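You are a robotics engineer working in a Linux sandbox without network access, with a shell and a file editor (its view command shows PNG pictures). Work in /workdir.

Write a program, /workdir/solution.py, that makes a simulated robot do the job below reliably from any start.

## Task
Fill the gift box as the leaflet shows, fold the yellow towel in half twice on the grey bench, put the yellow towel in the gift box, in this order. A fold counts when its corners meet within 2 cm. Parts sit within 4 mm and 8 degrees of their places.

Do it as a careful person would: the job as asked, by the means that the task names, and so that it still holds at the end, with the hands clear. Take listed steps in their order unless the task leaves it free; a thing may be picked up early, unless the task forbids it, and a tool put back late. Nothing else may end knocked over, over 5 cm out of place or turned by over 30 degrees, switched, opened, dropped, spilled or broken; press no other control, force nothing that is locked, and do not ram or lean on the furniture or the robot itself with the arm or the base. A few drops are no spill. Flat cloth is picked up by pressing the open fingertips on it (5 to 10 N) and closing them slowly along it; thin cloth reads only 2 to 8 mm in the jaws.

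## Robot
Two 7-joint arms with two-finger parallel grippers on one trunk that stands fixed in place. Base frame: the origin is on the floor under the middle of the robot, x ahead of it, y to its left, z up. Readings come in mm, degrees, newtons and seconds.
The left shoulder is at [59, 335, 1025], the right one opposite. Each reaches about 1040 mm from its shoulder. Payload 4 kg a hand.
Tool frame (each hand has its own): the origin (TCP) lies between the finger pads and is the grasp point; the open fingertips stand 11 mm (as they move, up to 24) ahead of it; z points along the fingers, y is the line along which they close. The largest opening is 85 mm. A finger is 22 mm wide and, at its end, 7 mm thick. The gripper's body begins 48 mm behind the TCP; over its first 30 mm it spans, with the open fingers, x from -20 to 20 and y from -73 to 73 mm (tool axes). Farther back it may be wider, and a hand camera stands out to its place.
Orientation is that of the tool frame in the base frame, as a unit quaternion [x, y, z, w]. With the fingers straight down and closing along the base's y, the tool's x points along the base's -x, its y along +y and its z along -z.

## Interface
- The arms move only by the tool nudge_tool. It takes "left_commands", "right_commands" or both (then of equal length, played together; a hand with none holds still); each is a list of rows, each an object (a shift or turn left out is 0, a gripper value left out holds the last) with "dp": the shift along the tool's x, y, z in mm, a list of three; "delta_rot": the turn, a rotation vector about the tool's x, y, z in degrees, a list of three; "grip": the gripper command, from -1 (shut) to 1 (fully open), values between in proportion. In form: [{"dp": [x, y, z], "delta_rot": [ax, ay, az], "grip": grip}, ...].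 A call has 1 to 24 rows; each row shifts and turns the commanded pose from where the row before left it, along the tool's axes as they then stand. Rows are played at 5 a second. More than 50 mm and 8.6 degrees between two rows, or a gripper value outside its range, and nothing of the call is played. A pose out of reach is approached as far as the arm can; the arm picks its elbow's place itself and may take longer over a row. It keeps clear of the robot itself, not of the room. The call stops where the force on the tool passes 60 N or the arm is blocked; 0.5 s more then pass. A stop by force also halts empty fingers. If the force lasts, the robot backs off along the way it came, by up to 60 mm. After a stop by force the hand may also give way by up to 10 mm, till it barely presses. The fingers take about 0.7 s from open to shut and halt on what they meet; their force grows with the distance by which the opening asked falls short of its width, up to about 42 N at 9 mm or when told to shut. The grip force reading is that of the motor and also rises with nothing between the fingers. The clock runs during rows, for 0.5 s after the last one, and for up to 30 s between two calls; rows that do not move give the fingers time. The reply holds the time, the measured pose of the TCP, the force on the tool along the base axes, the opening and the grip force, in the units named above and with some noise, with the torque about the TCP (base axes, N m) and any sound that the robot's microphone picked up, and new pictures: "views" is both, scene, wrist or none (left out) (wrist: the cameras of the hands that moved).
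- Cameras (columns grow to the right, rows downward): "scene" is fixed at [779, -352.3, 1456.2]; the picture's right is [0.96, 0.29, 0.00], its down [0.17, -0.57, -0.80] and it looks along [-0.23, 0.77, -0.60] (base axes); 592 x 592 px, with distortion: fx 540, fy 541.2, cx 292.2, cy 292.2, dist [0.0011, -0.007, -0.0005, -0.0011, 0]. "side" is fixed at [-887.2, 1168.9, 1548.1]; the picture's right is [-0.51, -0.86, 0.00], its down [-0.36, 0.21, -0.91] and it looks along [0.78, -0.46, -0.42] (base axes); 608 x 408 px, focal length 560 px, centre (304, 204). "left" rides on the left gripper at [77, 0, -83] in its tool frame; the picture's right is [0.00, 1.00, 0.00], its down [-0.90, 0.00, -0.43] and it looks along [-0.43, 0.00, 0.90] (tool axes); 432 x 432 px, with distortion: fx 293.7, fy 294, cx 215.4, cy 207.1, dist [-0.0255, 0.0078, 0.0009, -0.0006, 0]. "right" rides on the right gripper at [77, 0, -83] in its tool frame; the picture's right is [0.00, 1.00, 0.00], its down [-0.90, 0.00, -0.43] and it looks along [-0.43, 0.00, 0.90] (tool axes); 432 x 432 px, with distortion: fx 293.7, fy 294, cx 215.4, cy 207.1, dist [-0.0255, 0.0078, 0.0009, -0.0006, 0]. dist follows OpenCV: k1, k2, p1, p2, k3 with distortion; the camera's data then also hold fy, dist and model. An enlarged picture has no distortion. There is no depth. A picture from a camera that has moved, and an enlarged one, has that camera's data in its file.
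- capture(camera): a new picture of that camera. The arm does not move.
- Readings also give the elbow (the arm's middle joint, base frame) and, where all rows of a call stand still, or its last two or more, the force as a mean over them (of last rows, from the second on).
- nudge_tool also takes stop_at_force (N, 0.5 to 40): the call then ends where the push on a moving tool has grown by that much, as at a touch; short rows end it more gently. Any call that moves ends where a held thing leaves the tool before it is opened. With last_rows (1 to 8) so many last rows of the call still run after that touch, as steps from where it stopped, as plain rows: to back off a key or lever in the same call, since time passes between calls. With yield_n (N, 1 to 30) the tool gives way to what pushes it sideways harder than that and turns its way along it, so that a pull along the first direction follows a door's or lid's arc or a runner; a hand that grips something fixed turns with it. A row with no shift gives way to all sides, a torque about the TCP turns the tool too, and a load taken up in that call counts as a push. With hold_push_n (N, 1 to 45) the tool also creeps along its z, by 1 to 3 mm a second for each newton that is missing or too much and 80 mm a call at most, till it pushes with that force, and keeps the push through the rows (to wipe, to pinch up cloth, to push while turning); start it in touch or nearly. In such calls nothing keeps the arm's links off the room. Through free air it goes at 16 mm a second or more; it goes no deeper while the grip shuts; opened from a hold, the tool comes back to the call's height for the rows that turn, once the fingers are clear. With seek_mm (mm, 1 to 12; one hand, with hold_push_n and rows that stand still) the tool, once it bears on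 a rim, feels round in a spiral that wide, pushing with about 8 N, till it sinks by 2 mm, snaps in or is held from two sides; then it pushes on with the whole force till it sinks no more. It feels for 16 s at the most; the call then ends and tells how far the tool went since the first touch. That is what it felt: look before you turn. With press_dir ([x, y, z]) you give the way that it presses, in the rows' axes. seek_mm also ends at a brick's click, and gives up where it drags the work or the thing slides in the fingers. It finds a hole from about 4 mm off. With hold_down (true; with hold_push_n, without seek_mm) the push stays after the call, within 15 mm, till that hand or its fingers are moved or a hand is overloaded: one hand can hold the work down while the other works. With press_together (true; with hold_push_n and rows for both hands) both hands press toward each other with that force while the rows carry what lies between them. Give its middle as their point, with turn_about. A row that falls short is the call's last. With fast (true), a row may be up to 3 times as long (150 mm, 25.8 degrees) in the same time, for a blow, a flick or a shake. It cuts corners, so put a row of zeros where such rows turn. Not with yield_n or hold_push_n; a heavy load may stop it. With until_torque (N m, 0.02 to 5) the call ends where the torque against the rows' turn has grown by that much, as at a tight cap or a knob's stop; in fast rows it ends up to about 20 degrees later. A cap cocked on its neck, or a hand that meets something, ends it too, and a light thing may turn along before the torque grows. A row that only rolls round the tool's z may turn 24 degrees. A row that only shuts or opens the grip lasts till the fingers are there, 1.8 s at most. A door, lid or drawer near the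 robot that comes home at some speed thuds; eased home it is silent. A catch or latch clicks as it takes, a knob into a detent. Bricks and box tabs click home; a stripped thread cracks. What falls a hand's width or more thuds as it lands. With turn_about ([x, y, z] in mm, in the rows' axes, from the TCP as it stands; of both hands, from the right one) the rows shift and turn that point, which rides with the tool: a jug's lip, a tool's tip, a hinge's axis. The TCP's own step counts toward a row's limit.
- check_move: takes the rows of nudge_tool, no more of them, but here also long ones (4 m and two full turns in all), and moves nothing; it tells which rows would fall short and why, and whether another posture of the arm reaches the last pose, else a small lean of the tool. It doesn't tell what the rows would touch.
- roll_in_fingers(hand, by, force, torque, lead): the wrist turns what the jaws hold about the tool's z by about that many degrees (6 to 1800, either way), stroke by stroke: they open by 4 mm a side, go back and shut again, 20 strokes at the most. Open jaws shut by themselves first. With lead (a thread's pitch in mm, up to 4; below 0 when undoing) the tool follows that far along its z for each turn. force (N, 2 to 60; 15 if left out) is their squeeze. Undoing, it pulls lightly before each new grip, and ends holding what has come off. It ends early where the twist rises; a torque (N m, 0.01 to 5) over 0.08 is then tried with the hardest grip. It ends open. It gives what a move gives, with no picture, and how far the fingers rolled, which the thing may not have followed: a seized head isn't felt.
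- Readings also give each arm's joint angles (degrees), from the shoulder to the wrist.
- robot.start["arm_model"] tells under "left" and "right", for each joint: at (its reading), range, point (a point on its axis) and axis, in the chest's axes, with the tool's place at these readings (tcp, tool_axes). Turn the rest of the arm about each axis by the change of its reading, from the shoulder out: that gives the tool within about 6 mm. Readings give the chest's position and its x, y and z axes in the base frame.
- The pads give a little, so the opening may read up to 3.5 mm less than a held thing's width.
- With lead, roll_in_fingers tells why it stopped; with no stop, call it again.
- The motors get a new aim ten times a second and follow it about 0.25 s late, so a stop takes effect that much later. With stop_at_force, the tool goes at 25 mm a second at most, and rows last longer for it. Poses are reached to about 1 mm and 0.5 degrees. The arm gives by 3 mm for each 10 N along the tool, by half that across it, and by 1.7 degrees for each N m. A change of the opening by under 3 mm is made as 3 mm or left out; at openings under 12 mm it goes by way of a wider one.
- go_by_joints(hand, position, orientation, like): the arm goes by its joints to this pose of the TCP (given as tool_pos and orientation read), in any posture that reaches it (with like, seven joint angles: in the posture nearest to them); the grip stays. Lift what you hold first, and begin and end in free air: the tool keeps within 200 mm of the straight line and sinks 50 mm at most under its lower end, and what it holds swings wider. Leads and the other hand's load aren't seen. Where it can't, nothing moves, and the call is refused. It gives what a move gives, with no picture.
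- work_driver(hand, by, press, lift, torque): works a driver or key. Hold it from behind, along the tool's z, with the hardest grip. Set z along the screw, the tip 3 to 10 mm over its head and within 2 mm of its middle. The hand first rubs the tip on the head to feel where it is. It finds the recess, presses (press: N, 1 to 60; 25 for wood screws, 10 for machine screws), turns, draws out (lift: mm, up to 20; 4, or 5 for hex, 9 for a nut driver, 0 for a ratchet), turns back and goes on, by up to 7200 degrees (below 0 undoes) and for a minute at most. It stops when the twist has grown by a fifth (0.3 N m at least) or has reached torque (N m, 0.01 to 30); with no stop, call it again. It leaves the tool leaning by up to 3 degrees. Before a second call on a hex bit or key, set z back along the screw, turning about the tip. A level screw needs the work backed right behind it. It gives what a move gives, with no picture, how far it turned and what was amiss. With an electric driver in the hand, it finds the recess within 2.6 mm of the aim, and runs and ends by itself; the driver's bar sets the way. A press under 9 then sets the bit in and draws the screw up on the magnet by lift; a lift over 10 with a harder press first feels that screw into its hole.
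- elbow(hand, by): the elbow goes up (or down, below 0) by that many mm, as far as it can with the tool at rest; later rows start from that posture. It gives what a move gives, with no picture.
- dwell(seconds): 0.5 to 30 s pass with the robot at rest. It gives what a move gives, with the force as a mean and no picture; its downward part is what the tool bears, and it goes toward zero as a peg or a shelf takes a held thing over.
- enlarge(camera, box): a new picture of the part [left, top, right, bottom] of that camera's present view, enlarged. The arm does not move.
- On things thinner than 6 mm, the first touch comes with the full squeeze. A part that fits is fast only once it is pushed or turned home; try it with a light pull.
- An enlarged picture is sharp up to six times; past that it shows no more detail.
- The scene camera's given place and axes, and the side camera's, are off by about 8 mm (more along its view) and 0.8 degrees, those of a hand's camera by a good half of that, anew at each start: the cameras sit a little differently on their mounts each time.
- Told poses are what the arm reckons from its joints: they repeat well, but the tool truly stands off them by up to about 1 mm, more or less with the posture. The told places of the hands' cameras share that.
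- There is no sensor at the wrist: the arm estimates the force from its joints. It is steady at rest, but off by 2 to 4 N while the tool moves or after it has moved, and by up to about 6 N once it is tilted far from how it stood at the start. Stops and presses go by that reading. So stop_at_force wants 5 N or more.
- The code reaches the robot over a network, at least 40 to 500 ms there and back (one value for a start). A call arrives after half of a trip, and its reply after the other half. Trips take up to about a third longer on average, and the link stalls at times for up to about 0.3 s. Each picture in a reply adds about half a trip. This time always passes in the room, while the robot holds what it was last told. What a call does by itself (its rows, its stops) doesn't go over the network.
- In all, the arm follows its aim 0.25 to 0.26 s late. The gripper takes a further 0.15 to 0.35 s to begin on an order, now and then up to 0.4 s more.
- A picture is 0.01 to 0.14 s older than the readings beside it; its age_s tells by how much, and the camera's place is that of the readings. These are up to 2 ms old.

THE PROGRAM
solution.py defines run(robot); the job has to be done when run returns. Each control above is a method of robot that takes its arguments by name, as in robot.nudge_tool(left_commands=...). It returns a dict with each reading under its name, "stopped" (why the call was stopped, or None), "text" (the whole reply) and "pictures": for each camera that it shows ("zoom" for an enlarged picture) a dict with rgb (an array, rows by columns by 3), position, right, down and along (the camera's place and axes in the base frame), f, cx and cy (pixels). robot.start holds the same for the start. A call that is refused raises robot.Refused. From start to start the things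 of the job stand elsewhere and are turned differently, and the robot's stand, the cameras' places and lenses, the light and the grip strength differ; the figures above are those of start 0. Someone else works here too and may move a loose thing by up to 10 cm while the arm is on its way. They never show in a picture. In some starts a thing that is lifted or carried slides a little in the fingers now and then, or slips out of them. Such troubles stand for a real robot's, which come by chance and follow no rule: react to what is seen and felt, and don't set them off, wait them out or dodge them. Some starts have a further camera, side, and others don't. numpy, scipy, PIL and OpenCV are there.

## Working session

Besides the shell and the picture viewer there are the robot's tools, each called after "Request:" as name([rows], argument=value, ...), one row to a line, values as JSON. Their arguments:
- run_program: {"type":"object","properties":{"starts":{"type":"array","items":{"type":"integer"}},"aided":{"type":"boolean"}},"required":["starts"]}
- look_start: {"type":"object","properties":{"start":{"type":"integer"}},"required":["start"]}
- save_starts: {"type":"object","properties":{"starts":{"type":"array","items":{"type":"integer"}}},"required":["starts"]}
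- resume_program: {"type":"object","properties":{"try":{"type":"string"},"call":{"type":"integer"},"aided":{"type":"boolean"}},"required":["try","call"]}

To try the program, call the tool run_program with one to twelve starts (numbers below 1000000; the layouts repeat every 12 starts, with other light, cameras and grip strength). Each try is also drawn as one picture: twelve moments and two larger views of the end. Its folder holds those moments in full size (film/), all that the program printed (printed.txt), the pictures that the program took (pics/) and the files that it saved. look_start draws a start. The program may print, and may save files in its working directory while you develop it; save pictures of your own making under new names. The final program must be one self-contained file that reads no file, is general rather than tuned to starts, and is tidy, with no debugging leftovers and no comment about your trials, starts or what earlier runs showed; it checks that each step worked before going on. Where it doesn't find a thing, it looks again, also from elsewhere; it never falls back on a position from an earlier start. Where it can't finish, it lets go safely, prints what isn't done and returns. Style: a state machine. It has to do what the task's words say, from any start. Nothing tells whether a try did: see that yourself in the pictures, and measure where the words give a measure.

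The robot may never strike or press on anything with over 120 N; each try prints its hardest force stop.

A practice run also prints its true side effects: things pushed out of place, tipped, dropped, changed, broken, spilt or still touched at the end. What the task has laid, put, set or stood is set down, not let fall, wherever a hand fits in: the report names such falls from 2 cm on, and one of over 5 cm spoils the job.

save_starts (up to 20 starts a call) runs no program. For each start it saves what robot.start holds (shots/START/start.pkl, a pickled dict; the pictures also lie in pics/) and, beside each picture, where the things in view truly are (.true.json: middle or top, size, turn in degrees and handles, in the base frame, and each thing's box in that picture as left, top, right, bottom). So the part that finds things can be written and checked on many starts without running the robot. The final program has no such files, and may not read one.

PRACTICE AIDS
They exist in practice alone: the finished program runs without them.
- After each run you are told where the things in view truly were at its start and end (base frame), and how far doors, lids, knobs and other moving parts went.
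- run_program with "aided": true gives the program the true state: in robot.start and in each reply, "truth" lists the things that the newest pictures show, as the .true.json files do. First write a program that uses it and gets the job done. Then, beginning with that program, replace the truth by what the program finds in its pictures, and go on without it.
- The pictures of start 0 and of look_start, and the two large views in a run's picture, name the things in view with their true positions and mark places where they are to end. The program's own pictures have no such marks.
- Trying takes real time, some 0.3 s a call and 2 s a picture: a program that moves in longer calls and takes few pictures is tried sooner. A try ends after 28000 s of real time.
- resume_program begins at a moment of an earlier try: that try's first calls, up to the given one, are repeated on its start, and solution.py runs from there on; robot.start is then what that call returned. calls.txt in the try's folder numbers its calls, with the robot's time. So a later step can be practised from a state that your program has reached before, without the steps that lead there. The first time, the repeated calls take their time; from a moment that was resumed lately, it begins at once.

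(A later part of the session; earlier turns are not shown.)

Request:
run_program(starts=[200,201,202,203,204,205,206,207,208,209,210,211], aided=false)

```text
start 200: the simulator could not run this start; take another

start 201: the simulator could not run this start; take another

start 202: the program ran to its end; ended at 1083 s after 446 calls; force stops 0; side effects: fan teal is still touched; rally towel is still touched; picture: runs/053_start202/film.png
truly, at the start (base frame, mm): gift box middle [808.0, 240.0, 758.0], turned 45.0 degrees; orange souvenir cup middle [256.0, 867.0, 760.0], turned 40.0 degrees; green sticker roll middle [230.0, 715.0, 772.0], turned -43.0 degrees; purple pin box middle [277.0, 582.0, 769.0], turned -12.0 degrees; pink bead box middle [276.0, 765.0, 779.0], turned -43.0 degrees; red face paint stick middle [233.0, 647.0, 784.0], turned 26.0 degrees; blue face paint stick middle [314.0, 684.0, 784.0], turned 42.0 degrees; black face paint stick middle [279.0, 480.0, 775.0], turned 17.0 degrees; teal face paint stick middle [139.0, 621.0, 775.0], turned 68.0 degrees; yellow towel middle [487.0, 526.0, 766.0], its own corners [[408.0, 451.0, 743.0], [499.0, 510.0, 743.0], [544.0, 625.0, 743.0], [431.0, 536.0, 803.0]], 23% lying open; grey bench top [877.0, 396.0, 740.0], turned -45.0 degrees; gift box top [843.0, 275.0, 744.0], turned 45.0 degrees; keepsake board middle [279.0, 717.0, 751.0], turned -43.0 degrees
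truly, at the end (base frame, mm): gift box middle [808.0, 240.0, 758.0], turned 45.0 degrees; orange souvenir cup middle [797.0, 87.0, 785.0], turned -134.0 degrees; green sticker roll middle [749.0, 134.0, 777.0], turned 110.0 degrees; purple pin box middle [700.0, 182.0, 779.0], turned -134.0 degrees; pink bead box middle [653.0, 228.0, 784.0], turned -134.0 degrees; red face paint stick middle [836.0, 126.0, 789.0], turned 78.0 degrees; blue face paint stick middle [788.0, 172.0, 789.0], turned -163.0 degrees; black face paint stick middle [741.0, 219.0, 789.0], turned 67.0 degrees; teal face paint stick middle [693.0, 265.0, 789.0], turned -10.0 degrees; yellow towel middle [850.0, 286.0, 762.0], its own corners [[832.0, 387.0, 798.0], [835.0, 370.0, 810.0], [818.0, 391.0, 781.0], [831.0, 398.0, 780.0]], 24% lying open; grey bench top [877.0, 396.0, 740.0], turned -45.0 degrees; gift box top [843.0, 275.0, 744.0], turned 45.0 degrees; leaflet middle [753.0, 679.0, 873.0], turned -43.0 degrees; red t-shirt middle [1127.0, 292.0, 772.0], its own corners (two of the hem, then the upper outer ends) [[1074.0, 232.0, 741.0], [1120.0, 289.0, 741.0], [1231.0, 257.0, 741.0], [1034.0, 307.0, 741.0]], the middle of its top edge [1203.0, 335.0, 745.0], 20% lying open
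time up

start 203: the simulator could not run this start; take another

start 204: the simulator could not run this start; take another

start 205: the program ran to its end; ended at 949 s after 417 calls; force stops 0; side effects: none; picture: runs/053_start205/film.png
truly, at the start (base frame, mm): gift box middle [783.0, 183.0, 758.0], turned -46.0 degrees; orange souvenir cup middle [462.0, 789.0, 760.0], turned -38.0 degrees; green sticker roll middle [330.0, 659.0, 772.0], turned 119.0 degrees; purple pin box middle [298.0, 603.0, 774.0], turned 140.0 degrees; pink bead box middle [378.0, 694.0, 779.0], turned -62.0 degrees; red face paint stick middle [367.0, 776.0, 775.0], turned -134.0 degrees; blue face paint stick middle [188.0, 590.0, 775.0], turned 135.0 degrees; black face paint stick middle [373.0, 600.0, 784.0], turned -135.0 degrees; teal face paint stick middle [290.0, 468.0, 775.0], turned -145.0 degrees; yellow towel middle [572.0, 416.0, 771.0], its own corners [[503.0, 330.0, 743.0], [582.0, 407.0, 743.0], [622.0, 511.0, 753.0], [535.0, 372.0, 808.0]], 17% lying open; grey bench top [948.0, 325.0, 740.0], turned -45.0 degrees; gift box top [817.0, 148.0, 744.0], turned -46.0 degrees; keepsake board middle [343.0, 633.0, 751.0], turned -45.0 degrees
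truly, at the end (base frame, mm): gift box middle [782.0, 183.0, 758.0], turned -46.0 degrees; orange souvenir cup middle [629.0, 198.0, 785.0], turned 62.0 degrees; green sticker roll middle [678.0, 245.0, 777.0], turned 6.0 degrees; purple pin box middle [728.0, 293.0, 779.0], turned 134.0 degrees; pink bead box middle [775.0, 338.0, 784.0], turned -46.0 degrees; red face paint stick middle [668.0, 158.0, 789.0], turned 152.0 degrees; blue face paint stick middle [715.0, 205.0, 789.0], turned 47.0 degrees; black face paint stick middle [764.0, 252.0, 789.0], turned -77.0 degrees; teal face paint stick middle [812.0, 298.0, 789.0], turned -24.0 degrees; yellow towel middle [820.0, 146.0, 758.0], its own corners [[704.0, 122.0, 777.0], [701.0, 124.0, 762.0], [707.0, 126.0, 752.0], [718.0, 110.0, 748.0]], 26% lying open; grey bench top [948.0, 325.0, 740.0], turned -45.0 degrees; gift box top [816.0, 148.0, 744.0], turned -46.0 degrees
truly, parts that move: teal mailer front wall turns from 90 (shut) to 0 (open) degrees: 0 at the start, 0 to 0 on the way, 0 at the end; teal mailer left front ear turns from 90 (shut) to 0 (open) degrees: -0 at the start, -0 to -0 on the way, -0 at the end
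Setback in take: the sticker roll is not where it was.
Done: the parts are in their places, and the towel lies folded twice in the box.

start 206: the simulator could not run this start; take another

start 207: the program ran to its end; ended at 879 s after 380 calls; force stops 0; side effects: none; picture: runs/053_start207/film.png
truly, at the start (base frame, mm): gift box middle [767.0, 231.0, 758.0], turned 21.0 degrees; orange souvenir cup middle [382.0, 762.0, 780.0], turned 92.0 degrees; green sticker roll middle [293.0, 640.0, 772.0], turned 46.0 degrees; purple pin box middle [236.0, 613.0, 774.0], turned -42.0 degrees; pink bead box middle [419.0, 670.0, 779.0], turned -33.0 degrees; red face paint stick middle [259.0, 506.0, 775.0], turned -33.0 degrees; blue face paint stick middle [201.0, 679.0, 775.0], turned 160.0 degrees; black face paint stick middle [353.0, 682.0, 784.0], turned 58.0 degrees; teal face paint stick middle [209.0, 550.0, 775.0], turned -56.0 degrees; yellow towel middle [539.0, 490.0, 762.0], its own corners [[467.0, 407.0, 743.0], [553.0, 472.0, 743.0], [599.0, 587.0, 743.0], [392.0, 437.0, 743.0]], 29% lying open; grey bench top [912.0, 361.0, 740.0], turned -45.0 degrees; gift box top [813.0, 248.0, 744.0], turned 21.0 degrees; keepsake board middle [330.0, 666.0, 751.0], turned -42.0 degrees; leaflet middle [786.0, 657.0, 873.0], turned -46.0 degrees
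truly, at the end (base frame, mm): gift box middle [767.0, 231.0, 758.0], turned 21.0 degrees; orange souvenir cup middle [693.0, 96.0, 785.0], turned 21.0 degrees; green sticker roll middle [669.0, 159.0, 777.0], turned -2.0 degrees; purple pin box middle [645.0, 224.0, 779.0], turned -159.0 degrees; pink bead box middle [621.0, 285.0, 784.0], turned -159.0 degrees; red face paint stick middle [744.0, 116.0, 789.0], turned 34.0 degrees; blue face paint stick middle [721.0, 178.0, 789.0], turned 71.0 degrees; black face paint stick middle [697.0, 241.0, 789.0], turned 3.0 degrees; teal face paint stick middle [673.0, 304.0, 789.0], turned -122.0 degrees; yellow towel middle [814.0, 252.0, 759.0], its own corners [[846.0, 368.0, 757.0], [832.0, 370.0, 770.0], [828.0, 364.0, 747.0], [834.0, 365.0, 752.0]], 26% lying open; grey bench top [912.0, 361.0, 740.0], turned -45.0 degrees; gift box top [813.0, 248.0, 744.0], turned 21.0 degrees
Done: the parts are in their places, and the towel lies folded twice in the box.

start 208: the program ran to its end; ended at 1116 s after 456 calls; force stops 0; side effects: rally towel is still touched; picture: runs/053_start208/film.png
truly, at the start (base frame, mm): gift box middle [690.0, 309.0, 758.0], turned 63.0 degrees; orange souvenir cup middle [318.0, 799.0, 780.0], turned -45.0 degrees; green sticker roll middle [223.0, 704.0, 772.0], turned -45.0 degrees; purple pin box middle [136.0, 590.0, 760.0], turned 75.0 degrees; pink bead box middle [247.0, 764.0, 779.0], turned -54.0 degrees; red face paint stick middle [335.0, 738.0, 784.0], turned 172.0 degrees; blue face paint stick middle [193.0, 564.0, 775.0], turned -151.0 degrees; black face paint stick middle [321.0, 867.0, 775.0], turned 73.0 degrees; teal face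 paint stick middle [276.0, 564.0, 749.0], turned -138.0 degrees; yellow towel middle [493.0, 473.0, 771.0], its own corners [[428.0, 383.0, 743.0], [502.0, 464.0, 743.0], [536.0, 571.0, 750.0], [463.0, 427.0, 811.0]], 17% lying open; grey bench top [877.0, 396.0, 740.0], turned -45.0 degrees; gift box top [712.0, 352.0, 744.0], turned 63.0 degrees; keepsake board middle [272.0, 704.0, 751.0], turned -45.0 degrees
truly, at the end (base frame, mm): gift box middle [690.0, 309.0, 758.0], turned 63.0 degrees; orange souvenir cup middle [727.0, 160.0, 785.0], turned -115.0 degrees; green sticker roll middle [666.0, 190.0, 777.0], turned -72.0 degrees; purple pin box middle [604.0, 222.0, 779.0], turned 63.0 degrees; pink bead box middle [547.0, 251.0, 784.0], turned -117.0 degrees; red face paint stick middle [751.0, 209.0, 789.0], turned -145.0 degrees; blue face paint stick middle [691.0, 239.0, 789.0], turned 135.0 degrees; black face paint stick middle [631.0, 269.0, 789.0], turned 2.0 degrees; teal face paint stick middle [573.0, 300.0, 789.0], turned -123.0 degrees; yellow towel middle [438.0, 575.0, 756.0], its own corners [[392.0, 410.0, 744.0], [409.0, 775.0, 767.0], [391.0, 542.0, 743.0], [587.0, 450.0, 810.0]], 46% lying open; grey bench top [877.0, 396.0, 740.0], turned -45.0 degrees; gift box top [712.0, 353.0, 744.0], turned 63.0 degrees; leaflet middle [720.0, 724.0, 873.0], turned -47.0 degrees; keepsake board middle [272.0, 704.0, 751.0], turned -45.0 degrees
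Setback in put_in: the box is not where it was.
Setback in fold_once: a move was cut short (stopped in row 20 (right hand): the held thing left the tool; the commanded pose is now the measured one).
Setback in take_ends: the towel is not in view.
Setback in take_ends: no end of the towel lies free.
time up

start 209: the program ran to its end; ended at 1041 s after 436 calls; force stops 0; side effects: rally towel is still touched; picture: runs/053_start209/film.png
truly, at the start (base frame, mm): gift box middle [774.0, 241.0, 758.0], turned 144.0 degrees; orange souvenir cup middle [335.0, 862.0, 760.0], turned 52.0 degrees; green sticker roll middle [252.0, 726.0, 772.0], turned -12.0 degrees; purple pin box middle [291.0, 532.0, 765.0], turned 38.0 degrees; pink bead box middle [393.0, 779.0, 779.0], turned 42.0 degrees; red face paint stick middle [262.0, 569.0, 784.0], turned 147.0 degrees; blue face paint stick middle [204.0, 655.0, 784.0], turned -140.0 degrees; black face paint stick middle [310.0, 677.0, 784.0], turned -172.0 degrees; teal face paint stick middle [282.0, 649.0, 784.0], turned 12.0 degrees; yellow towel middle [596.0, 437.0, 770.0], its own corners [[531.0, 349.0, 744.0], [603.0, 428.0, 742.0], [640.0, 538.0, 753.0], [564.0, 382.0, 802.0]], 17% lying open; grey bench top [912.0, 361.0, 740.0], turned -45.0 degrees; gift box top [735.0, 270.0, 744.0], turned 144.0 degrees; keepsake board middle [320.0, 703.0, 751.0], turned -49.0 degrees
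truly, at the end (base frame, mm): gift box middle [774.0, 241.0, 758.0], turned 144.0 degrees; orange souvenir cup middle [928.0, 252.0, 785.0], turned 27.0 degrees; green sticker roll middle [887.0, 197.0, 777.0], turned 34.0 degrees; purple pin box middle [847.0, 141.0, 779.0], turned 143.0 degrees; pink bead box middle [808.0, 90.0, 784.0], turned -37.0 degrees; red face paint stick middle [884.0, 284.0, 789.0], turned 179.0 degrees; blue face paint stick middle [844.0, 230.0, 789.0], turned 15.0 degrees; black face paint stick middle [804.0, 177.0, 789.0], turned 128.0 degrees; teal face paint stick middle [765.0, 123.0, 789.0], turned 79.0 degrees; yellow towel middle [396.0, 361.0, 955.0], its own corners [[508.0, 275.0, 750.0], [480.0, 253.0, 1142.0], [285.0, 449.0, 1141.0], [316.0, 472.0, 752.0]], 12% lying open; grey bench top [912.0, 361.0, 740.0], turned -45.0 degrees; gift box top [735.0, 270.0, 744.0], turned 144.0 degrees
truly, parts that move: teal mailer left inner wall turns from 90 (shut) to 0 (open) degrees: 0 at the start, 0 to 0 on the way, 0 at the end; teal mailer right front ear turns from 90 (shut) to 0 (open) degrees: -0 at the start, -0 to -0 on the way, -0 at the end; teal mailer right outer wall turns from 90 (shut) to 0 (open) degrees: -0 at the start, -0 to -0 on the way, -0 at the end; teal mailer front wall turns from 90 (shut) to 0 (open) degrees: 0 at the start, 0 to 0 on the way, 0 at the end; teal mailer right inner wall turns from 90 (shut) to 0 (open) degrees: 0 at the start, 0 to 0 on the way, 0 at the end
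Setback in take_ends: a move was cut short (stopped in row 6 (left hand): the held thing left the tool; the commanded pose is now the measured one).
time up

start 210: the program ran to its end; ended at 1410 s after 576 calls; force stops 0; side effects: rally towel is still touched; picture: runs/053_start210/film.png
truly, at the start (base frame, mm): gift box middle [789.0, 216.0, 758.0], turned -25.0 degrees; orange souvenir cup middle [339.0, 776.0, 780.0], turned -46.0 degrees; green sticker roll middle [250.0, 517.0, 769.0], turned -98.0 degrees; purple pin box middle [160.0, 648.0, 769.0], turned 123.0 degrees; pink bead box middle [252.0, 732.0, 770.0], turned -144.0 degrees; red face paint stick middle [354.0, 596.0, 775.0], turned -43.0 degrees; blue face paint stick middle [387.0, 803.0, 775.0], turned 23.0 degrees; black face paint stick middle [206.0, 610.0, 784.0], turned 1.0 degrees; teal face paint stick middle [270.0, 652.0, 784.0], turned 172.0 degrees; yellow towel middle [574.0, 469.0, 771.0], its own corners [[502.0, 385.0, 743.0], [583.0, 461.0, 742.0], [628.0, 563.0, 753.0], [544.0, 427.0, 815.0]], 17% lying open; grey bench top [912.0, 361.0, 740.0], turned -45.0 degrees; gift box top [833.0, 195.0, 744.0], turned -25.0 degrees; keepsake board middle [308.0, 668.0, 751.0], turned -45.0 degrees; leaflet middle [789.0, 671.0, 873.0], turned -45.0 degrees
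truly, at the end (base frame, mm): gift box middle [788.0, 215.0, 758.0], turned -25.0 degrees; orange souvenir cup middle [640.0, 174.0, 785.0], turned 110.0 degrees; green sticker roll middle [669.0, 236.0, 777.0], turned -32.0 degrees; purple pin box middle [698.0, 297.0, 779.0], turned -25.0 degrees; pink bead box middle [726.0, 357.0, 784.0], turned 155.0 degrees; red face paint stick middle [690.0, 151.0, 789.0], turned -89.0 degrees; blue face paint stick middle [715.0, 209.0, 784.0], turned -56.0 degrees; black face paint stick middle [747.0, 271.0, 789.0], turned -159.0 degrees; teal face paint stick middle [775.0, 332.0, 789.0], turned 6.0 degrees; yellow towel middle [539.0, 497.0, 776.0], its own corners [[501.0, 554.0, 767.0], [389.0, 336.0, 743.0], [506.0, 370.0, 749.0], [598.0, 585.0, 951.0]], 39% lying open; grey bench top [912.0, 361.0, 740.0], turned -45.0 degrees; gift box top [833.0, 194.0, 744.0], turned -25.0 degrees; leaflet middle [789.0, 671.0, 873.0], turned -45.0 degrees; keepsake board middle [308.0, 668.0, 751.0], turned -45.0 degrees
truly, parts that move: teal mailer right front ear turns from 90 (shut) to 0 (open) degrees: -0 at the start, -0 to -0 on the way, -0 at the end; teal mailer front wall turns from 90 (shut) to 0 (open) degrees: 0 at the start, 0 to 0 on the way, 0 at the end
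Setback in take: the souvenir cup is not where it was.
Setback in put_in: the souvenir cup slipped from the fingers.
Setback in put_in: the blue face paint stick does not go into its pocket.
time up

start 211: the program ran to its end; ended at 851 s after 394 calls; force stops 0; side effects: none; picture: runs/053_start211/film.png
truly, at the start (base frame, mm): gift box middle [801.0, 200.0, 758.0], turned 21.0 degrees; orange souvenir cup middle [403.0, 741.0, 780.0], turned 19.0 degrees; green sticker roll middle [260.0, 683.0, 772.0], turned 124.0 degrees; purple pin box middle [241.0, 570.0, 774.0], turned 32.0 degrees; pink bead box middle [266.0, 771.0, 762.0], turned -60.0 degrees; red face paint stick middle [342.0, 694.0, 784.0], turned 150.0 degrees; blue face paint stick middle [366.0, 618.0, 784.0], turned 99.0 degrees; black face paint stick middle [458.0, 719.0, 784.0], turned 56.0 degrees; teal face paint stick middle [319.0, 797.0, 775.0], turned 48.0 degrees; yellow towel middle [573.0, 432.0, 770.0], its own corners [[514.0, 338.0, 743.0], [583.0, 424.0, 742.0], [613.0, 537.0, 754.0], [545.0, 387.0, 810.0]], 17% lying open; grey bench top [912.0, 361.0, 740.0], turned -45.0 degrees; gift box top [846.0, 217.0, 744.0], turned 21.0 degrees; keepsake board middle [326.0, 662.0, 751.0], turned -41.0 degrees
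truly, at the end (base frame, mm): gift box middle [801.0, 200.0, 758.0], turned 21.0 degrees; orange souvenir cup middle [728.0, 65.0, 785.0], turned -151.0 degrees; green sticker roll middle [704.0, 128.0, 777.0], turned 65.0 degrees; purple pin box middle [679.0, 192.0, 779.0], turned 21.0 degrees; pink bead box middle [655.0, 253.0, 784.0], turned 21.0 degrees; red face paint stick middle [780.0, 85.0, 789.0], turned 74.0 degrees; blue face paint stick middle [756.0, 146.0, 789.0], turned -83.0 degrees; black face paint stick middle [731.0, 209.0, 789.0], turned -3.0 degrees; teal face paint stick middle [706.0, 271.0, 789.0], turned -22.0 degrees; yellow towel middle [858.0, 229.0, 756.0], its own corners [[871.0, 345.0, 769.0], [876.0, 347.0, 760.0], [881.0, 345.0, 751.0], [865.0, 351.0, 747.0]], 27% lying open; grey bench top [912.0, 361.0, 740.0], turned -45.0 degrees; gift box top [847.0, 218.0, 744.0], turned 21.0 degrees
Done: the parts are in their places, and the towel lies folded twice in the box.
```

```bash
cd /workdir/dev; cat > states <<'E'
#!/bin/bash
for d in $(ls -d /workdir/runs/$1); do echo -n "== ${d: -3}"; grep 'STATE\|TAUT\|PINCH\|TROUBLE\|real\|INSET' $d/log.txt | sed -n '/find_lane/,$p' | awk '{ if ($3=="STATE") {if ($4=="take_ends") printf " | %s", $1; else if ($4!="spread" && $4!="look_at_towel" && $4!="free_hands" && $4!="take_corners") printf " %s", toupper(substr($4,1,9))} else if ($3=="TAUT") printf " T%d", $5; else if ($3=="PINCH") printf " %s", substr($4,1,1); else if ($3=="real") printf " REAL %d",$4; else if ($3=="INSET") printf " i%d",$4; else printf " !"}' | cut -c1-620; echo; done
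E
chmod +x states; ./states '053_*'; ./lg 053 'OBLONG\|find_lane\|ARC' 130; ls /workdir/runs | grep 053; cat /workdir/runs/053_start200/* 2>/dev/null | head -5
```

```text
== 200
== 201
== 202 FIND_LANE | [278 l r T314 | [307 l r T455 | [341 l r T454 l T235 SLIDE_FOR FOLD_ONCE l r CHECK_ONC FOLD_TWIC l r CHECK_TWI i0 SLIDE_TO_ CHECK_TWI PUT_TOWEL REAL 3501

== 203
== 204
== 205 FIND_LANE | [300 l r T453 l T225 T225 T224 SLIDE_FOR FOLD_ONCE l r CHECK_ONC FOLD_TWIC l r CHECK_TWI i8 SLIDE_TO_ CHECK_TWI PUT_TOWEL CHECK_TOW CHECK_PAR REAL 3055

== 206
== 207 FIND_LANE | [274 l r T452 l T229 FOLD_ONCE l r CHECK_ONC FOLD_TWIC l r CHECK_TWI i16 SLIDE_TO_ CHECK_TWI PUT_TOWEL CHECK_TOW CHECK_PAR REAL 2839

== 208 FIND_LANE | [316 l r T450 l T212 T212 T212 FOLD_ONCE l r ! PART_ARMS | [382 l ! | [405 l ! | [425 l r T454 REAL 3503

== 209 FIND_LANE | [276 l ! PART_ARMS | [289 l r T456 l T223 T225 T226 | [335 l r T454 l T262 | [378 l r T453 l T227 SLIDE_FOR FOLD_ONCE l r REAL 3512

== 210 FIND_LANE | [530 l r T456 | [565 l REAL 3501

== 211 FIND_LANE | [277 l r T433 l T228 T227 T228 SLIDE_FOR FOLD_ONCE l r CHECK_ONC FOLD_TWIC l r CHECK_TWI i6 SLIDE_TO_ CHECK_TWI PUT_TOWEL CHECK_TOW CHECK_PAR REAL 2846

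== runs/053_start200
== runs/053_start201
== runs/053_start202
[271 575.2] STATE find_lane
[416 992.4] OBLONG [-67.2,28.3,0] 4.4 [283.4,207.4] [292.7,211.9] 0.953
[423 1016.9] ARC 6.8 6.5 
[428 1029.2] OBLONG [-74.7,25,0] 5.7 [141.3,213.9] [144.6,217.6] 0.959
[436 1047.7] OBLONG [79.4,-36.2,0] 0.6 [141.7,217.7] [147.4,221.6] 0.944
== runs/053_start203
== runs/053_start204
== runs/053_start205
[294 597] STATE find_lane
[377 831.6] OBLONG [-61.8,34.1,0] 1.8 [284.8,206.8] [291.4,213.8] 0.952
[384 854.5] ARC 8.1 6.5 
[389 866.3] OBLONG [-72.5,29.8,0] 2.4 [146.9,210.6] [149.3,215.5] 0.953
[397 884.7] OBLONG [75.5,-35.2,0] -0.1 [146.7,216.6] [149.6,219.6] 0.953
[414 942.6] OBLONG [-66.1,-103.3,0] 1.8 [146.8,209.9] [151.2,213.8] 0.941
== runs/053_start206
== runs/053_start207
[268 544.6] STATE find_lane
[341 757.8] OBLONG [-142.8,31,0] 3.2 [284.8,207.6] [289.1,211.9] 0.968
[348 782.8] ARC 6.8 6.4 
[353 795.5] OBLONG [-155.9,26.5,0] 2.5 [145.5,213.4] [149.7,217.4] 0.952
[361 816.6] OBLONG [22.6,-37.2,0] -0.2 [146.5,219] [154.4,221.8] 0.934
[377 872] OBLONG [-70.6,-109.7,0] 3.8 [144.6,209.3] [151.3,216.3] 0.921
== runs/053_start208
[310 682.7] STATE find_lane
== runs/053_start209
[269 549.7] STATE find_lane
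== runs/053_start210
[523 1241.3] STATE find_lane
== runs/053_start211
[271 509.4] STATE find_lane
[355 739.2] OBLONG [-95.2,33,0] 2.4 [284.6,207.3] [289.6,214] 0.957
[362 762.6] ARC 6.8 6.5 
[367 774.5] OBLONG [-103.4,31.1,0] 2.8 [143.8,209.5] [145.8,214] 0.959
[375 792.7] OBLONG [73.8,-36.9,0] 0.1 [143.6,214.7] [147.7,219.2] 0.951
[391 844] OBLONG [-77.7,-117.5,0] 4.8 [147.3,213.8] [153.1,218.5] 0.930
053_start200
053_start201
053_start202
053_start203
053_start204
053_start205
053_start206
053_start207
053_start208
053_start209
053_start210
053_start211
[0 0.0] STATE prepare
[1 4.8]   . nudge  r[395.7, -169.9, 1000.3] w85.2 F[0.2, 1.0, 1.0] J[56, 13, 38, 103, -8, 67, 14]   (5s)
[2 8.9]   . nudge  l[672.0, 276.9, 1153.9] w85.2 F[-0.9, -1.3, -0.6] J[5, 35, -20, 42, 28, 92, -62]   (4s)
[3 10.0]   . dwell {'seconds': 0.5}    (2s)
[4 10.0]   . captu {'camera': 'left'}    (1s)
```

```bash
cd /workdir/dev; ls /workdir; ls /workdir/runs 2>/dev/null | tail -20; cat ./states; nproc; uptime
```

```text
__pycache__
dev
old
pics
runs
shots
solution.py
start0
v
052_start136
052_start137
052_start138
052_start139
052_start140
052_start141
052_start142
052_start143
053_start200
053_start201
053_start202
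053_start203
053_start204
053_start205
053_start206
053_start207
053_start208
053_start209
053_start210
053_start211
#!/bin/bash
for d in $(ls -d /workdir/runs/$1); do echo -n "== ${d: -3}"; grep 'STATE\|TAUT\|PINCH\|TROUBLE\|real\|INSET' $d/log.txt | sed -n '/find_lane/,$p' | awk '{ if ($3=="STATE") {if ($4=="take_ends") printf " | %s", $1; else if ($4!="spread" && $4!="look_at_towel" && $4!="free_hands" && $4!="take_corners") printf " %s", toupper(substr($4,1,9))} else if ($3=="TAUT") printf " T%d", $5; else if ($3=="PINCH") printf " %s", substr($4,1,1); else if ($3=="real") printf " REAL %d",$4; else if ($3=="INSET") printf " i%d",$4; else printf " !"}' | cut -c1-620; echo; done
2
 07:53:40 up 22:01,  0 users,  load average: 0.17, 0.11, 0.99
```

```bash
cd /workdir/dev; ./states '053_*'; for s in 200 201 203 204 206; do echo "== $s"; ls /workdir/runs/053_start$s; tail -3 /workdir/runs/053_start$s/log.txt | cut -c1-200; tail -2 /workdir/runs/053_start$s/calls.txt | cut -c1-200; done; ls -la --time-style=full-iso /workdir/runs/053_start20[0-6]/log.txt /workdir/runs/053_start2{07,08,09,10,11}/log.txt
```

```text
== 200
== 201
== 202 FIND_LANE | [278 l r T314 | [307 l r T455 | [341 l r T454 l T235 SLIDE_FOR FOLD_ONCE l r CHECK_ONC FOLD_TWIC l r CHECK_TWI i0 SLIDE_TO_ CHECK_TWI PUT_TOWEL REAL 3501

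== 203
== 204
== 205 FIND_LANE | [300 l r T453 l T225 T225 T224 SLIDE_FOR FOLD_ONCE l r CHECK_ONC FOLD_TWIC l r CHECK_TWI i8 SLIDE_TO_ CHECK_TWI PUT_TOWEL CHECK_TOW CHECK_PAR REAL 3055

== 206
== 207 FIND_LANE | [274 l r T452 l T229 FOLD_ONCE l r CHECK_ONC FOLD_TWIC l r CHECK_TWI i16 SLIDE_TO_ CHECK_TWI PUT_TOWEL CHECK_TOW CHECK_PAR REAL 2839

== 208 FIND_LANE | [316 l r T450 l T212 T212 T212 FOLD_ONCE l r ! PART_ARMS | [382 l ! | [405 l ! | [425 l r T454 REAL 3503

== 209 FIND_LANE | [276 l ! PART_ARMS | [289 l r T456 l T223 T225 T226 | [335 l r T454 l T262 | [378 l r T453 l T227 SLIDE_FOR FOLD_ONCE l r REAL 3512

== 210 FIND_LANE | [530 l r T456 | [565 l REAL 3501

== 211 FIND_LANE | [277 l r T433 l T228 T227 T228 SLIDE_FOR FOLD_ONCE l r CHECK_ONC FOLD_TWIC l r CHECK_TWI i6 SLIDE_TO_ CHECK_TWI PUT_TOWEL CHECK_TOW CHECK_PAR REAL 2846

== 200
log.txt
pics
printed.txt
solution.py
[77 95.3] PART black 135.7 [-402.9, 280.2, 44.0] [0.0, 0.0, 100.0] None
[77 95.3] BOARD 38833.3 [0.15, 0.04]
[77 95.3] STATE choose
== 201
log.txt
pics
printed.txt
solution.py
[81 87.5] PART black 131.0 [-121.8, 285.8, 35.0] [0.0, 0.0, 100.0] None
[81 87.5] BOARD 42688.4 [0.18, 0.03]
[81 87.5] STATE choose
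== 203
log.txt
pics
printed.txt
solution.py
[82 103.7] PART black 138.9 [-175.5, 144.8, 35.0] [0.0, 0.0, 100.0] None
[82 103.7] BOARD 39158.3 [0.16, 0.04]
[82 103.7] STATE choose
== 204
log.txt
pics
printed.txt
solution.py
[80 93.6] PART orange 153.3 [-267.5, 252.1, 40.0] [0.0, -0.0, 100.0] None
[80 93.6] pink [1.61, 1.6, 1.62, 1.6]
[80 93.6] PART pink 161.6 [-176.1, 249.0, 30.0] [0.0, 0.0, 100.0] None
== 206
log.txt
pics
printed.txt
solution.py
[80 93.9] PART green 162.6 [-360.8, 111.5, 32.0] [0.0, 0.0, 100.0] None
[80 93.9] orange [1.46, 1.07, 1.49]
[80 93.9] PART orange 149.2 [-333.4, 304.3, 40.0] [0.0, -0.0, 100.0] None
-rw-r--r-- 1 agent agent  6738 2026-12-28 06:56:07.905343239 +0000 /workdir/runs/053_start200/log.txt
-rw-r--r-- 1 agent agent  7140 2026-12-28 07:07:46.053336452 +0000 /workdir/runs/053_start201/log.txt
-rw-r--r-- 1 agent agent 57371 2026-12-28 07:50:56.725311268 +0000 /workdir/runs/053_start202/log.txt
-rw-r--r-- 1 agent agent  7279 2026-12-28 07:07:48.713336426 +0000 /workdir/runs/053_start203/log.txt
-rw-r--r-- 1 agent agent  6453 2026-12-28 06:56:11.089343208 +0000 /workdir/runs/053_start204/log.txt
-rw-r--r-- 1 agent agent 52576 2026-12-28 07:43:31.257315598 +0000 /workdir/runs/053_start205/log.txt
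-rw-r--r-- 1 agent agent  6319 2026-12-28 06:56:07.401343244 +0000 /workdir/runs/053_start206/log.txt
-rw-r--r-- 1 agent agent 48706 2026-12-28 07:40:29.445317366 +0000 /workdir/runs/053_start207/log.txt
-rw-r--r-- 1 agent agent 56694 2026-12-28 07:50:59.077311245 +0000 /workdir/runs/053_start208/log.txt
-rw-r--r-- 1 agent agent 57210 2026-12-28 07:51:04.765311190 +0000 /workdir/runs/053_start209/log.txt
-rw-r--r-- 1 agent agent 75024 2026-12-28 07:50:56.769311267 +0000 /workdir/runs/053_start210/log.txt
-rw-r--r-- 1 agent agent 50847 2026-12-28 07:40:37.417317288 +0000 /workdir/runs/053_start211/log.txttail: cannot open '/workdir/runs/053_start200/calls.txt' for reading: No such file or directory
tail: cannot open '/workdir/runs/053_start201/calls.txt' for reading: No such file or directory
tail: cannot open '/workdir/runs/053_start203/calls.txt' for reading: No such file or directory
tail: cannot open '/workdir/runs/053_start204/calls.txt' for reading: No such file or directory
tail: cannot open '/workdir/runs/053_start206/calls.txt' for reading: No such file or directory
```

```bash
cd /workdir/dev; cat m_job.py; cat mj; cat d_lim.py
```

```text
# ---------------------------------------------------------------- the job

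MOST_STEPS, MOST_SETBACKS, MOST_IN_A_ROW = 260, 36, 9


class Job:
    """The state machine. Each state does one step, checks it, and returns the next state."""

    def __init__(self, robot):
        self.rig = Rig(robot, BENCH)
        self.packing, self.cloth = Packing(self.rig), None
        self.plan = self.ring = self.hem = self.laid = None
        self.rounds = self.retaken = self.spreads = self.folds = 0
        self.towel_in = False

    def run(self):
        state, setbacks, in_a_row = self.prepare, [], 0
        for _ in range(MOST_STEPS):
            note('STATE', state.__name__)  #D
            try:
                state, in_a_row = state(), 0
            except Exception as trouble:
                note('TROUBLE', state.__name__, trouble if isinstance(trouble, Trouble) else traceback.format_exc())  #D
                print(f"Setback in {state.__name__}: {trouble}.")
                setbacks.append(trouble)
                state, in_a_row = self.recovery(state, trouble), in_a_row + 1
            if state is None or len(setbacks) > MOST_SETBACKS or in_a_row > MOST_IN_A_ROW:
                break
        if state:
            self.let_go()
            print(f"Stopped. Not done: {'; '.join(self.undone()) or 'the last check'}. Last setback: {(setbacks or ['none'])[-1]}.")
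        else:
            print("Done: the parts are in their places, and the towel lies folded twice in the box.")

    def undone(self):
        left = [f"the {part.title} is not in its place" for part in PARTS if part not in self.packing.seated]
        return left + ["the towel is not folded twice"] * (self.folds < 2) + ["the towel is not in the box"] * (not self.towel_in)

    def recovery(self, state, trouble):
        """The state that follows a setback in this one."""
        if state in (self.prepare, self.prepare_right):
            return self.prepare
        if self.packing.holds():
            return {self.put_in: self.aim_again, self.put_down: self.lower_here}.get(state, self.put_down)
        if state == self.look_at_towel and isinstance(trouble, Unseen):
            return self.search_towel
        if self.cloth:
            return self.part_arms if isinstance(trouble, Blocked) else self.free_hands
        return self.look_again

    def let_go(self):
        """Sets down what the hands hold, and lifts them clear."""
        for step in (self.put_down, self.lower_here):
                if self.packing.holds():
                    step()
            self.cloth.set_down() if self.cloth else self.packing.back_off()

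    # Filling the box

    def prepare(self):
        self.rig.travel(self.rig.right, RIGHT_PARKED)
        self.packing.find_box()
        self.packing.box = self.packing.calibrate(self.rig.left)
        return self.prepare_right

    def prepare_right(self):
        self.packing.see_board()
        self.packing.calibrate(self.rig.right)
        self.rig.travel(self.rig.right, RIGHT_PARKED)
        return self.choose

    def look_again(self):
        self.packing.back_off()
        self.packing.take_stock()
        return self.choose

    def choose(self):
        packing = self.packing
        part = packing.next_part()
        if part is None:
            return self.check_parts
        if part not in packing.loose:
            packing.take_stock()
            return self.choose
        self.plan = packing.plan(part)
        return self.take

    def take(self):
        part, move, into_pocket = self.plan
        try:
            self.packing.take(part, move)
        except Trouble:
            self.packing.shun(part, move.grasp)
            raise
        return self.put_in if into_pocket else self.set_aside

    def put_in(self):
        self.packing.insert(self.plan[1].put, 0.6)
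        return self.choose

    def aim_again(self):
        """Finds the box anew with the part in the hand, and tries its pocket once more."""
        packing = self.packing
        packing.shun(packing.part, self.plan[1].grasp)
        packing.back_off()
        packing.find_box()
        reach = packing.way_to(alike(packing.part, packing.box * seat(packing.part)))
        if reach is None:
            return self.put_down
        packing.insert(reach, 0.28)
        return self.choose

    def set_aside(self):
        self.packing.set_aside(self.plan[1].put)
        return self.choose

    def put_down(self):
        self.packing.back_off()
        self.packing.put_down()
        return self.choose

    def lower_here(self):
        self.packing.lower_here()
        return self.choose

    def check_parts(self):
        self.packing.check_box()
        if self.packing.next_part():
            return self.choose
        return None if self.towel_in else self.find_lane

    # Opening the towel out

    def find_lane(self):
        packing = self.packing
        packing.take_stock()
        packing.heap = []
        self.cloth = Cloth(self.rig, packing.box, packing.board, packing.obstacles())
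        return self.look_at_towel

    def part_arms(self):
        self.cloth.part_arms()
        return self.free_hands

    def free_hands(self):
        """Sets the towel down after a setback. Folds that the hands did not disturb are kept."""
        if self.cloth.busy():
            self.folds = 0
        self.cloth.set_down()
        return (self.look_at_towel, self.check_once, self.check_twice)[self.folds]

    def look_at_towel(self):
        self.folds = 0
        self.cloth.stand_by()
        self.ring = self.cloth.survey()
        self.hem = near_hem(self.ring)
        note('NEAR', self.hem and np.array(self.hem), cs(self.rig))  #D
        if self.hem is None:
            return self.take_corners
        return self.fold_once if max(end[1] for end in self.hem) < 44 and min(end[1] for end in self.hem) > 5 else self.slide_forward

    def take_ends(self):
        """The left hand lifts the towel by a tip, and the right one takes the end that hangs lowest."""
        cloth = self.cloth
        self.rounds, self.spreads, self.folds = self.rounds + 1, 0, 0
        pinch = cloth.best_tip(self.ring) if self.rounds % 5 and len(cloth.missed) < 3 else None
        cloth.pinch({cloth.left: pinch or cloth.pinch_top(self.ring)})
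        cloth.pinch({cloth.right: cloth.wipe_end(short=pinch is None)})
        return self.spread

    def take_corners(self):
        """Takes a towel that is nearly open by two corners at once, where they lie free; not twice in a row."""
        pinches = self.cloth.front_corners(self.ring) if self.spreads and self.retaken < self.rounds else None
        if pinches is None:
            return self.take_ends
        self.retaken, self.spreads = self.rounds, 1
        self.cloth.pinch(pinches)
        return self.spread

    def spread(self):
        """Stretches the towel; lays it flat if it hangs by a short hem, else the left hand goes on to the next corner."""
        cloth = self.cloth
        width = cloth.stretch()
        if width < SHORT + 5 and self.spreads:
            cloth.lay_flat(width)
            return self.look_at_towel
        cloth.lay_wide(width)
        self.spreads += 1
        pinch = cloth.next_corner() if self.spreads < 3 else None
        if pinch is None:
            cloth.lay_aside()
            return self.look_at_towel
        cloth.pinch({cloth.left: pinch})
        return self.spread

    def slide_forward(self):
        self.cloth.slide_forward(*self.hem)
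        return self.look_at_towel

    # Folding it and putting it in

    def fold_once(self):
        half = self.cloth.take_hem(*self.hem)
        hem = self.cloth.lay_half(half) or self.cloth.lay_half(half)
        if hem is None:
            raise Trouble("the towel's lower half does not lie flat")
        self.cloth.fold_down(half, hem)
        return self.check_once

    def check_once(self):
        self.cloth.stand_by()
        self.ring = self.cloth.survey(z=7.0)
        sheet = Oblong(self.ring)
        if not sheet.measures(ONCE_FOLDED, [6.0, 2.8]):
            return self.take_ends
        self.folds = 1
        return self.fold_twice

    def fold_twice(self):
        self.cloth.fold_again(self.ring)
        self.folds = 2
        self.ring = self.ring - 70 * ALONG
        return self.check_twice

    def check_twice(self):
        self.rig.travel(self.rig.right, RIGHT_PARKED)
        self.ring = self.cloth.see_stack(self.ring[:, 0].mean())
        stack = Oblong(self.ring)
        if stack.frame.p[1] < 0:
            neat = stack.measures(TWICE_FOLDED + [2, 6], [6.0, 10.0])
        else:
            neat = stack.measures(TWICE_FOLDED, [3.8, 5.8]) and top_layer_inset(self.rig.lenses["left"], self.ring, stack.frame) < 23
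        if not neat:
            self.folds = 0
            return self.check_once
        return self.put_towel_in if self.cloth.is_at_edge(stack) else self.slide_to_edge

    def slide_to_edge(self):
        self.cloth.slide_to_edge(Oblong(self.ring))
        self.ring = self.ring + (self.cloth.edge.p[0] - self.ring[:, 0].mean()) * ALONG
        return self.check_twice

    def put_towel_in(self):
        self.packing.find_box()
        self.laid, way = self.cloth.take_stack(Oblong(self.ring), self.packing.box * BAY)
        self.folds = 0
        self.cloth.lay_in(self.laid, way)
        return self.check_towel

    def check_towel(self):
        view = self.packing.find_box()
        self.ring = outline(view, 18.0)
        inside = (np.abs((self.packing.box * BAY).local(self.ring)[:, :2]) < BAY_SIZE / 2 + 10).all()
        stack = Oblong(self.laid.local(self.ring))
        note('INSIDE', inside, np.abs((self.packing.box * BAY).local(self.ring)[:, :2]).max(axis=0))  #D
        self.towel_in = stack.measures(TWICE_FOLDED, [6.0, 7.5], 12.5) and inside
        if not self.towel_in:
            return self.take_out
        self.folds, self.cloth = 2, None
        return self.check_parts

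    def search_towel(self):
        """Looks for a towel that is not in the lane: with the scene camera, then from above."""
        self.rig.travel(self.rig.right, RIGHT_PARKED)
        x, y, _ = outline(self.rig.look("scene"), 10.0, self.packing.board).mean(axis=0)
        self.ring = outline(self.packing.overview(x, y), 10.0, self.packing.board)
        return self.take_out

    def take_out(self):
        """Takes the towel up by its top, to bring it back to the lane."""
        self.cloth.pinch({self.rig.left: self.cloth.pinch_top(self.ring)})
        return self.free_hands


def run(robot):
    Job(robot).run()
#!/bin/sh
# dev build of the whole job; extra files (overrides) go after m_job.py
/workdir/dev/mk m_col.py m_out.py m_box.py m_part.py m_hand.py m_plan.py m_pack.py m_cloth.py m_job.py "$@"
REAL_LIMIT = 3500
```

```bash
free -m; cat /sys/fs/cgroup/memory.max /sys/fs/cgroup/memory.peak /sys/fs/cgroup/memory.events 2>/dev/null; dmesg 2>/dev/null | tail -5; df -h /workdir /tmp; du -sh /workdir/runs; for s in 200 201 203; do cat /workdir/runs/053_start$s/printed.txt | tail -3; ls -la --time-style=full-iso /workdir/runs/053_start$s/ /workdir/runs/053_start$s/pics | cut -c20-120 | sed -n '1,12p;$p'; done; ps aux --sort=-rss | head -5
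```

```text
               total        used        free      shared  buff/cache   available
Mem:            3984         388        3586          13         252        3596
Swap:              0           0           0
Filesystem      Size  Used Avail Use% Mounted on
/dev/vda        252G  6.3G   75G   8% /
/dev/vda        252G  6.3G   75G   8% /
4.7G	/workdir/runs
tart200/:

t agent   4096 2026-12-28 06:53:07.885344989 +0000 .
t agent  12288 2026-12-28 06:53:10.133344967 +0000 ..
t agent   4096 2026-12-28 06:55:34.153343567 +0000 .link
t agent   6738 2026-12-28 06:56:07.905343239 +0000 log.txt
t agent   4096 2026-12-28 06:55:34.115350438 +0000 pics
t agent      0 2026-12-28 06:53:06.732845684 +0000 printed.txt
t agent 135235 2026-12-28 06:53:05.362693140 +0000 solution.py

tart200/pics:

agent 219239 1970-01-01 00:00:00.000000000 +0000 092_zoom.png
tart201/:

t agent   4096 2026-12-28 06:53:09.325344975 +0000 .
t agent  12288 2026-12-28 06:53:10.133344967 +0000 ..
t agent   4096 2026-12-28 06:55:38.817343522 +0000 .link
t agent   7140 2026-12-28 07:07:46.053336452 +0000 log.txt
t agent   4096 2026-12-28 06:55:38.772756243 +0000 pics
t agent      0 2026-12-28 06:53:08.125287268 +0000 printed.txt
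t agent 135235 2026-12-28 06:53:06.646498598 +0000 solution.py

tart201/pics:

agent 182310 1970-01-01 00:00:00.000000000 +0000 094_zoom.png
tart203/:

t agent   4096 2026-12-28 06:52:32.409345334 +0000 .
t agent  12288 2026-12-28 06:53:10.133344967 +0000 ..
t agent   4096 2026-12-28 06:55:46.965343443 +0000 .link
t agent   7279 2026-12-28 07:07:48.713336426 +0000 log.txt
t agent   4096 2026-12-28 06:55:46.899976078 +0000 pics
t agent      0 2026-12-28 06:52:30.952027417 +0000 printed.txt
t agent 135235 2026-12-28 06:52:29.513885772 +0000 solution.py

tart203/pics:

agent 211958 1970-01-01 00:00:00.000000000 +0000 097_zoom.png
USER       PID %CPU %MEM    VSZ   RSS TTY      STAT START   TIME COMMAND
root         1  0.8  0.3  71400 15744 ?        S<Ll Dec27  11:24 /process_api --firecracker-init --addr 0.0.0.0:2024 --max-ws-buffer-size 32768 --block-local-connections --log-vsock-port 5002 --control-vsock-port 5001 --listen-vsock-port 2024 --tcp-readiness-only --auth-required
agent    28275 50.0  0.1   7112  4208 ?        R    07:53   0:00 ps aux --sort=-rss
agent      449  0.0  0.0   6140  3608 ?        Ss   Dec27   0:04 bash /dev/fd/3
```

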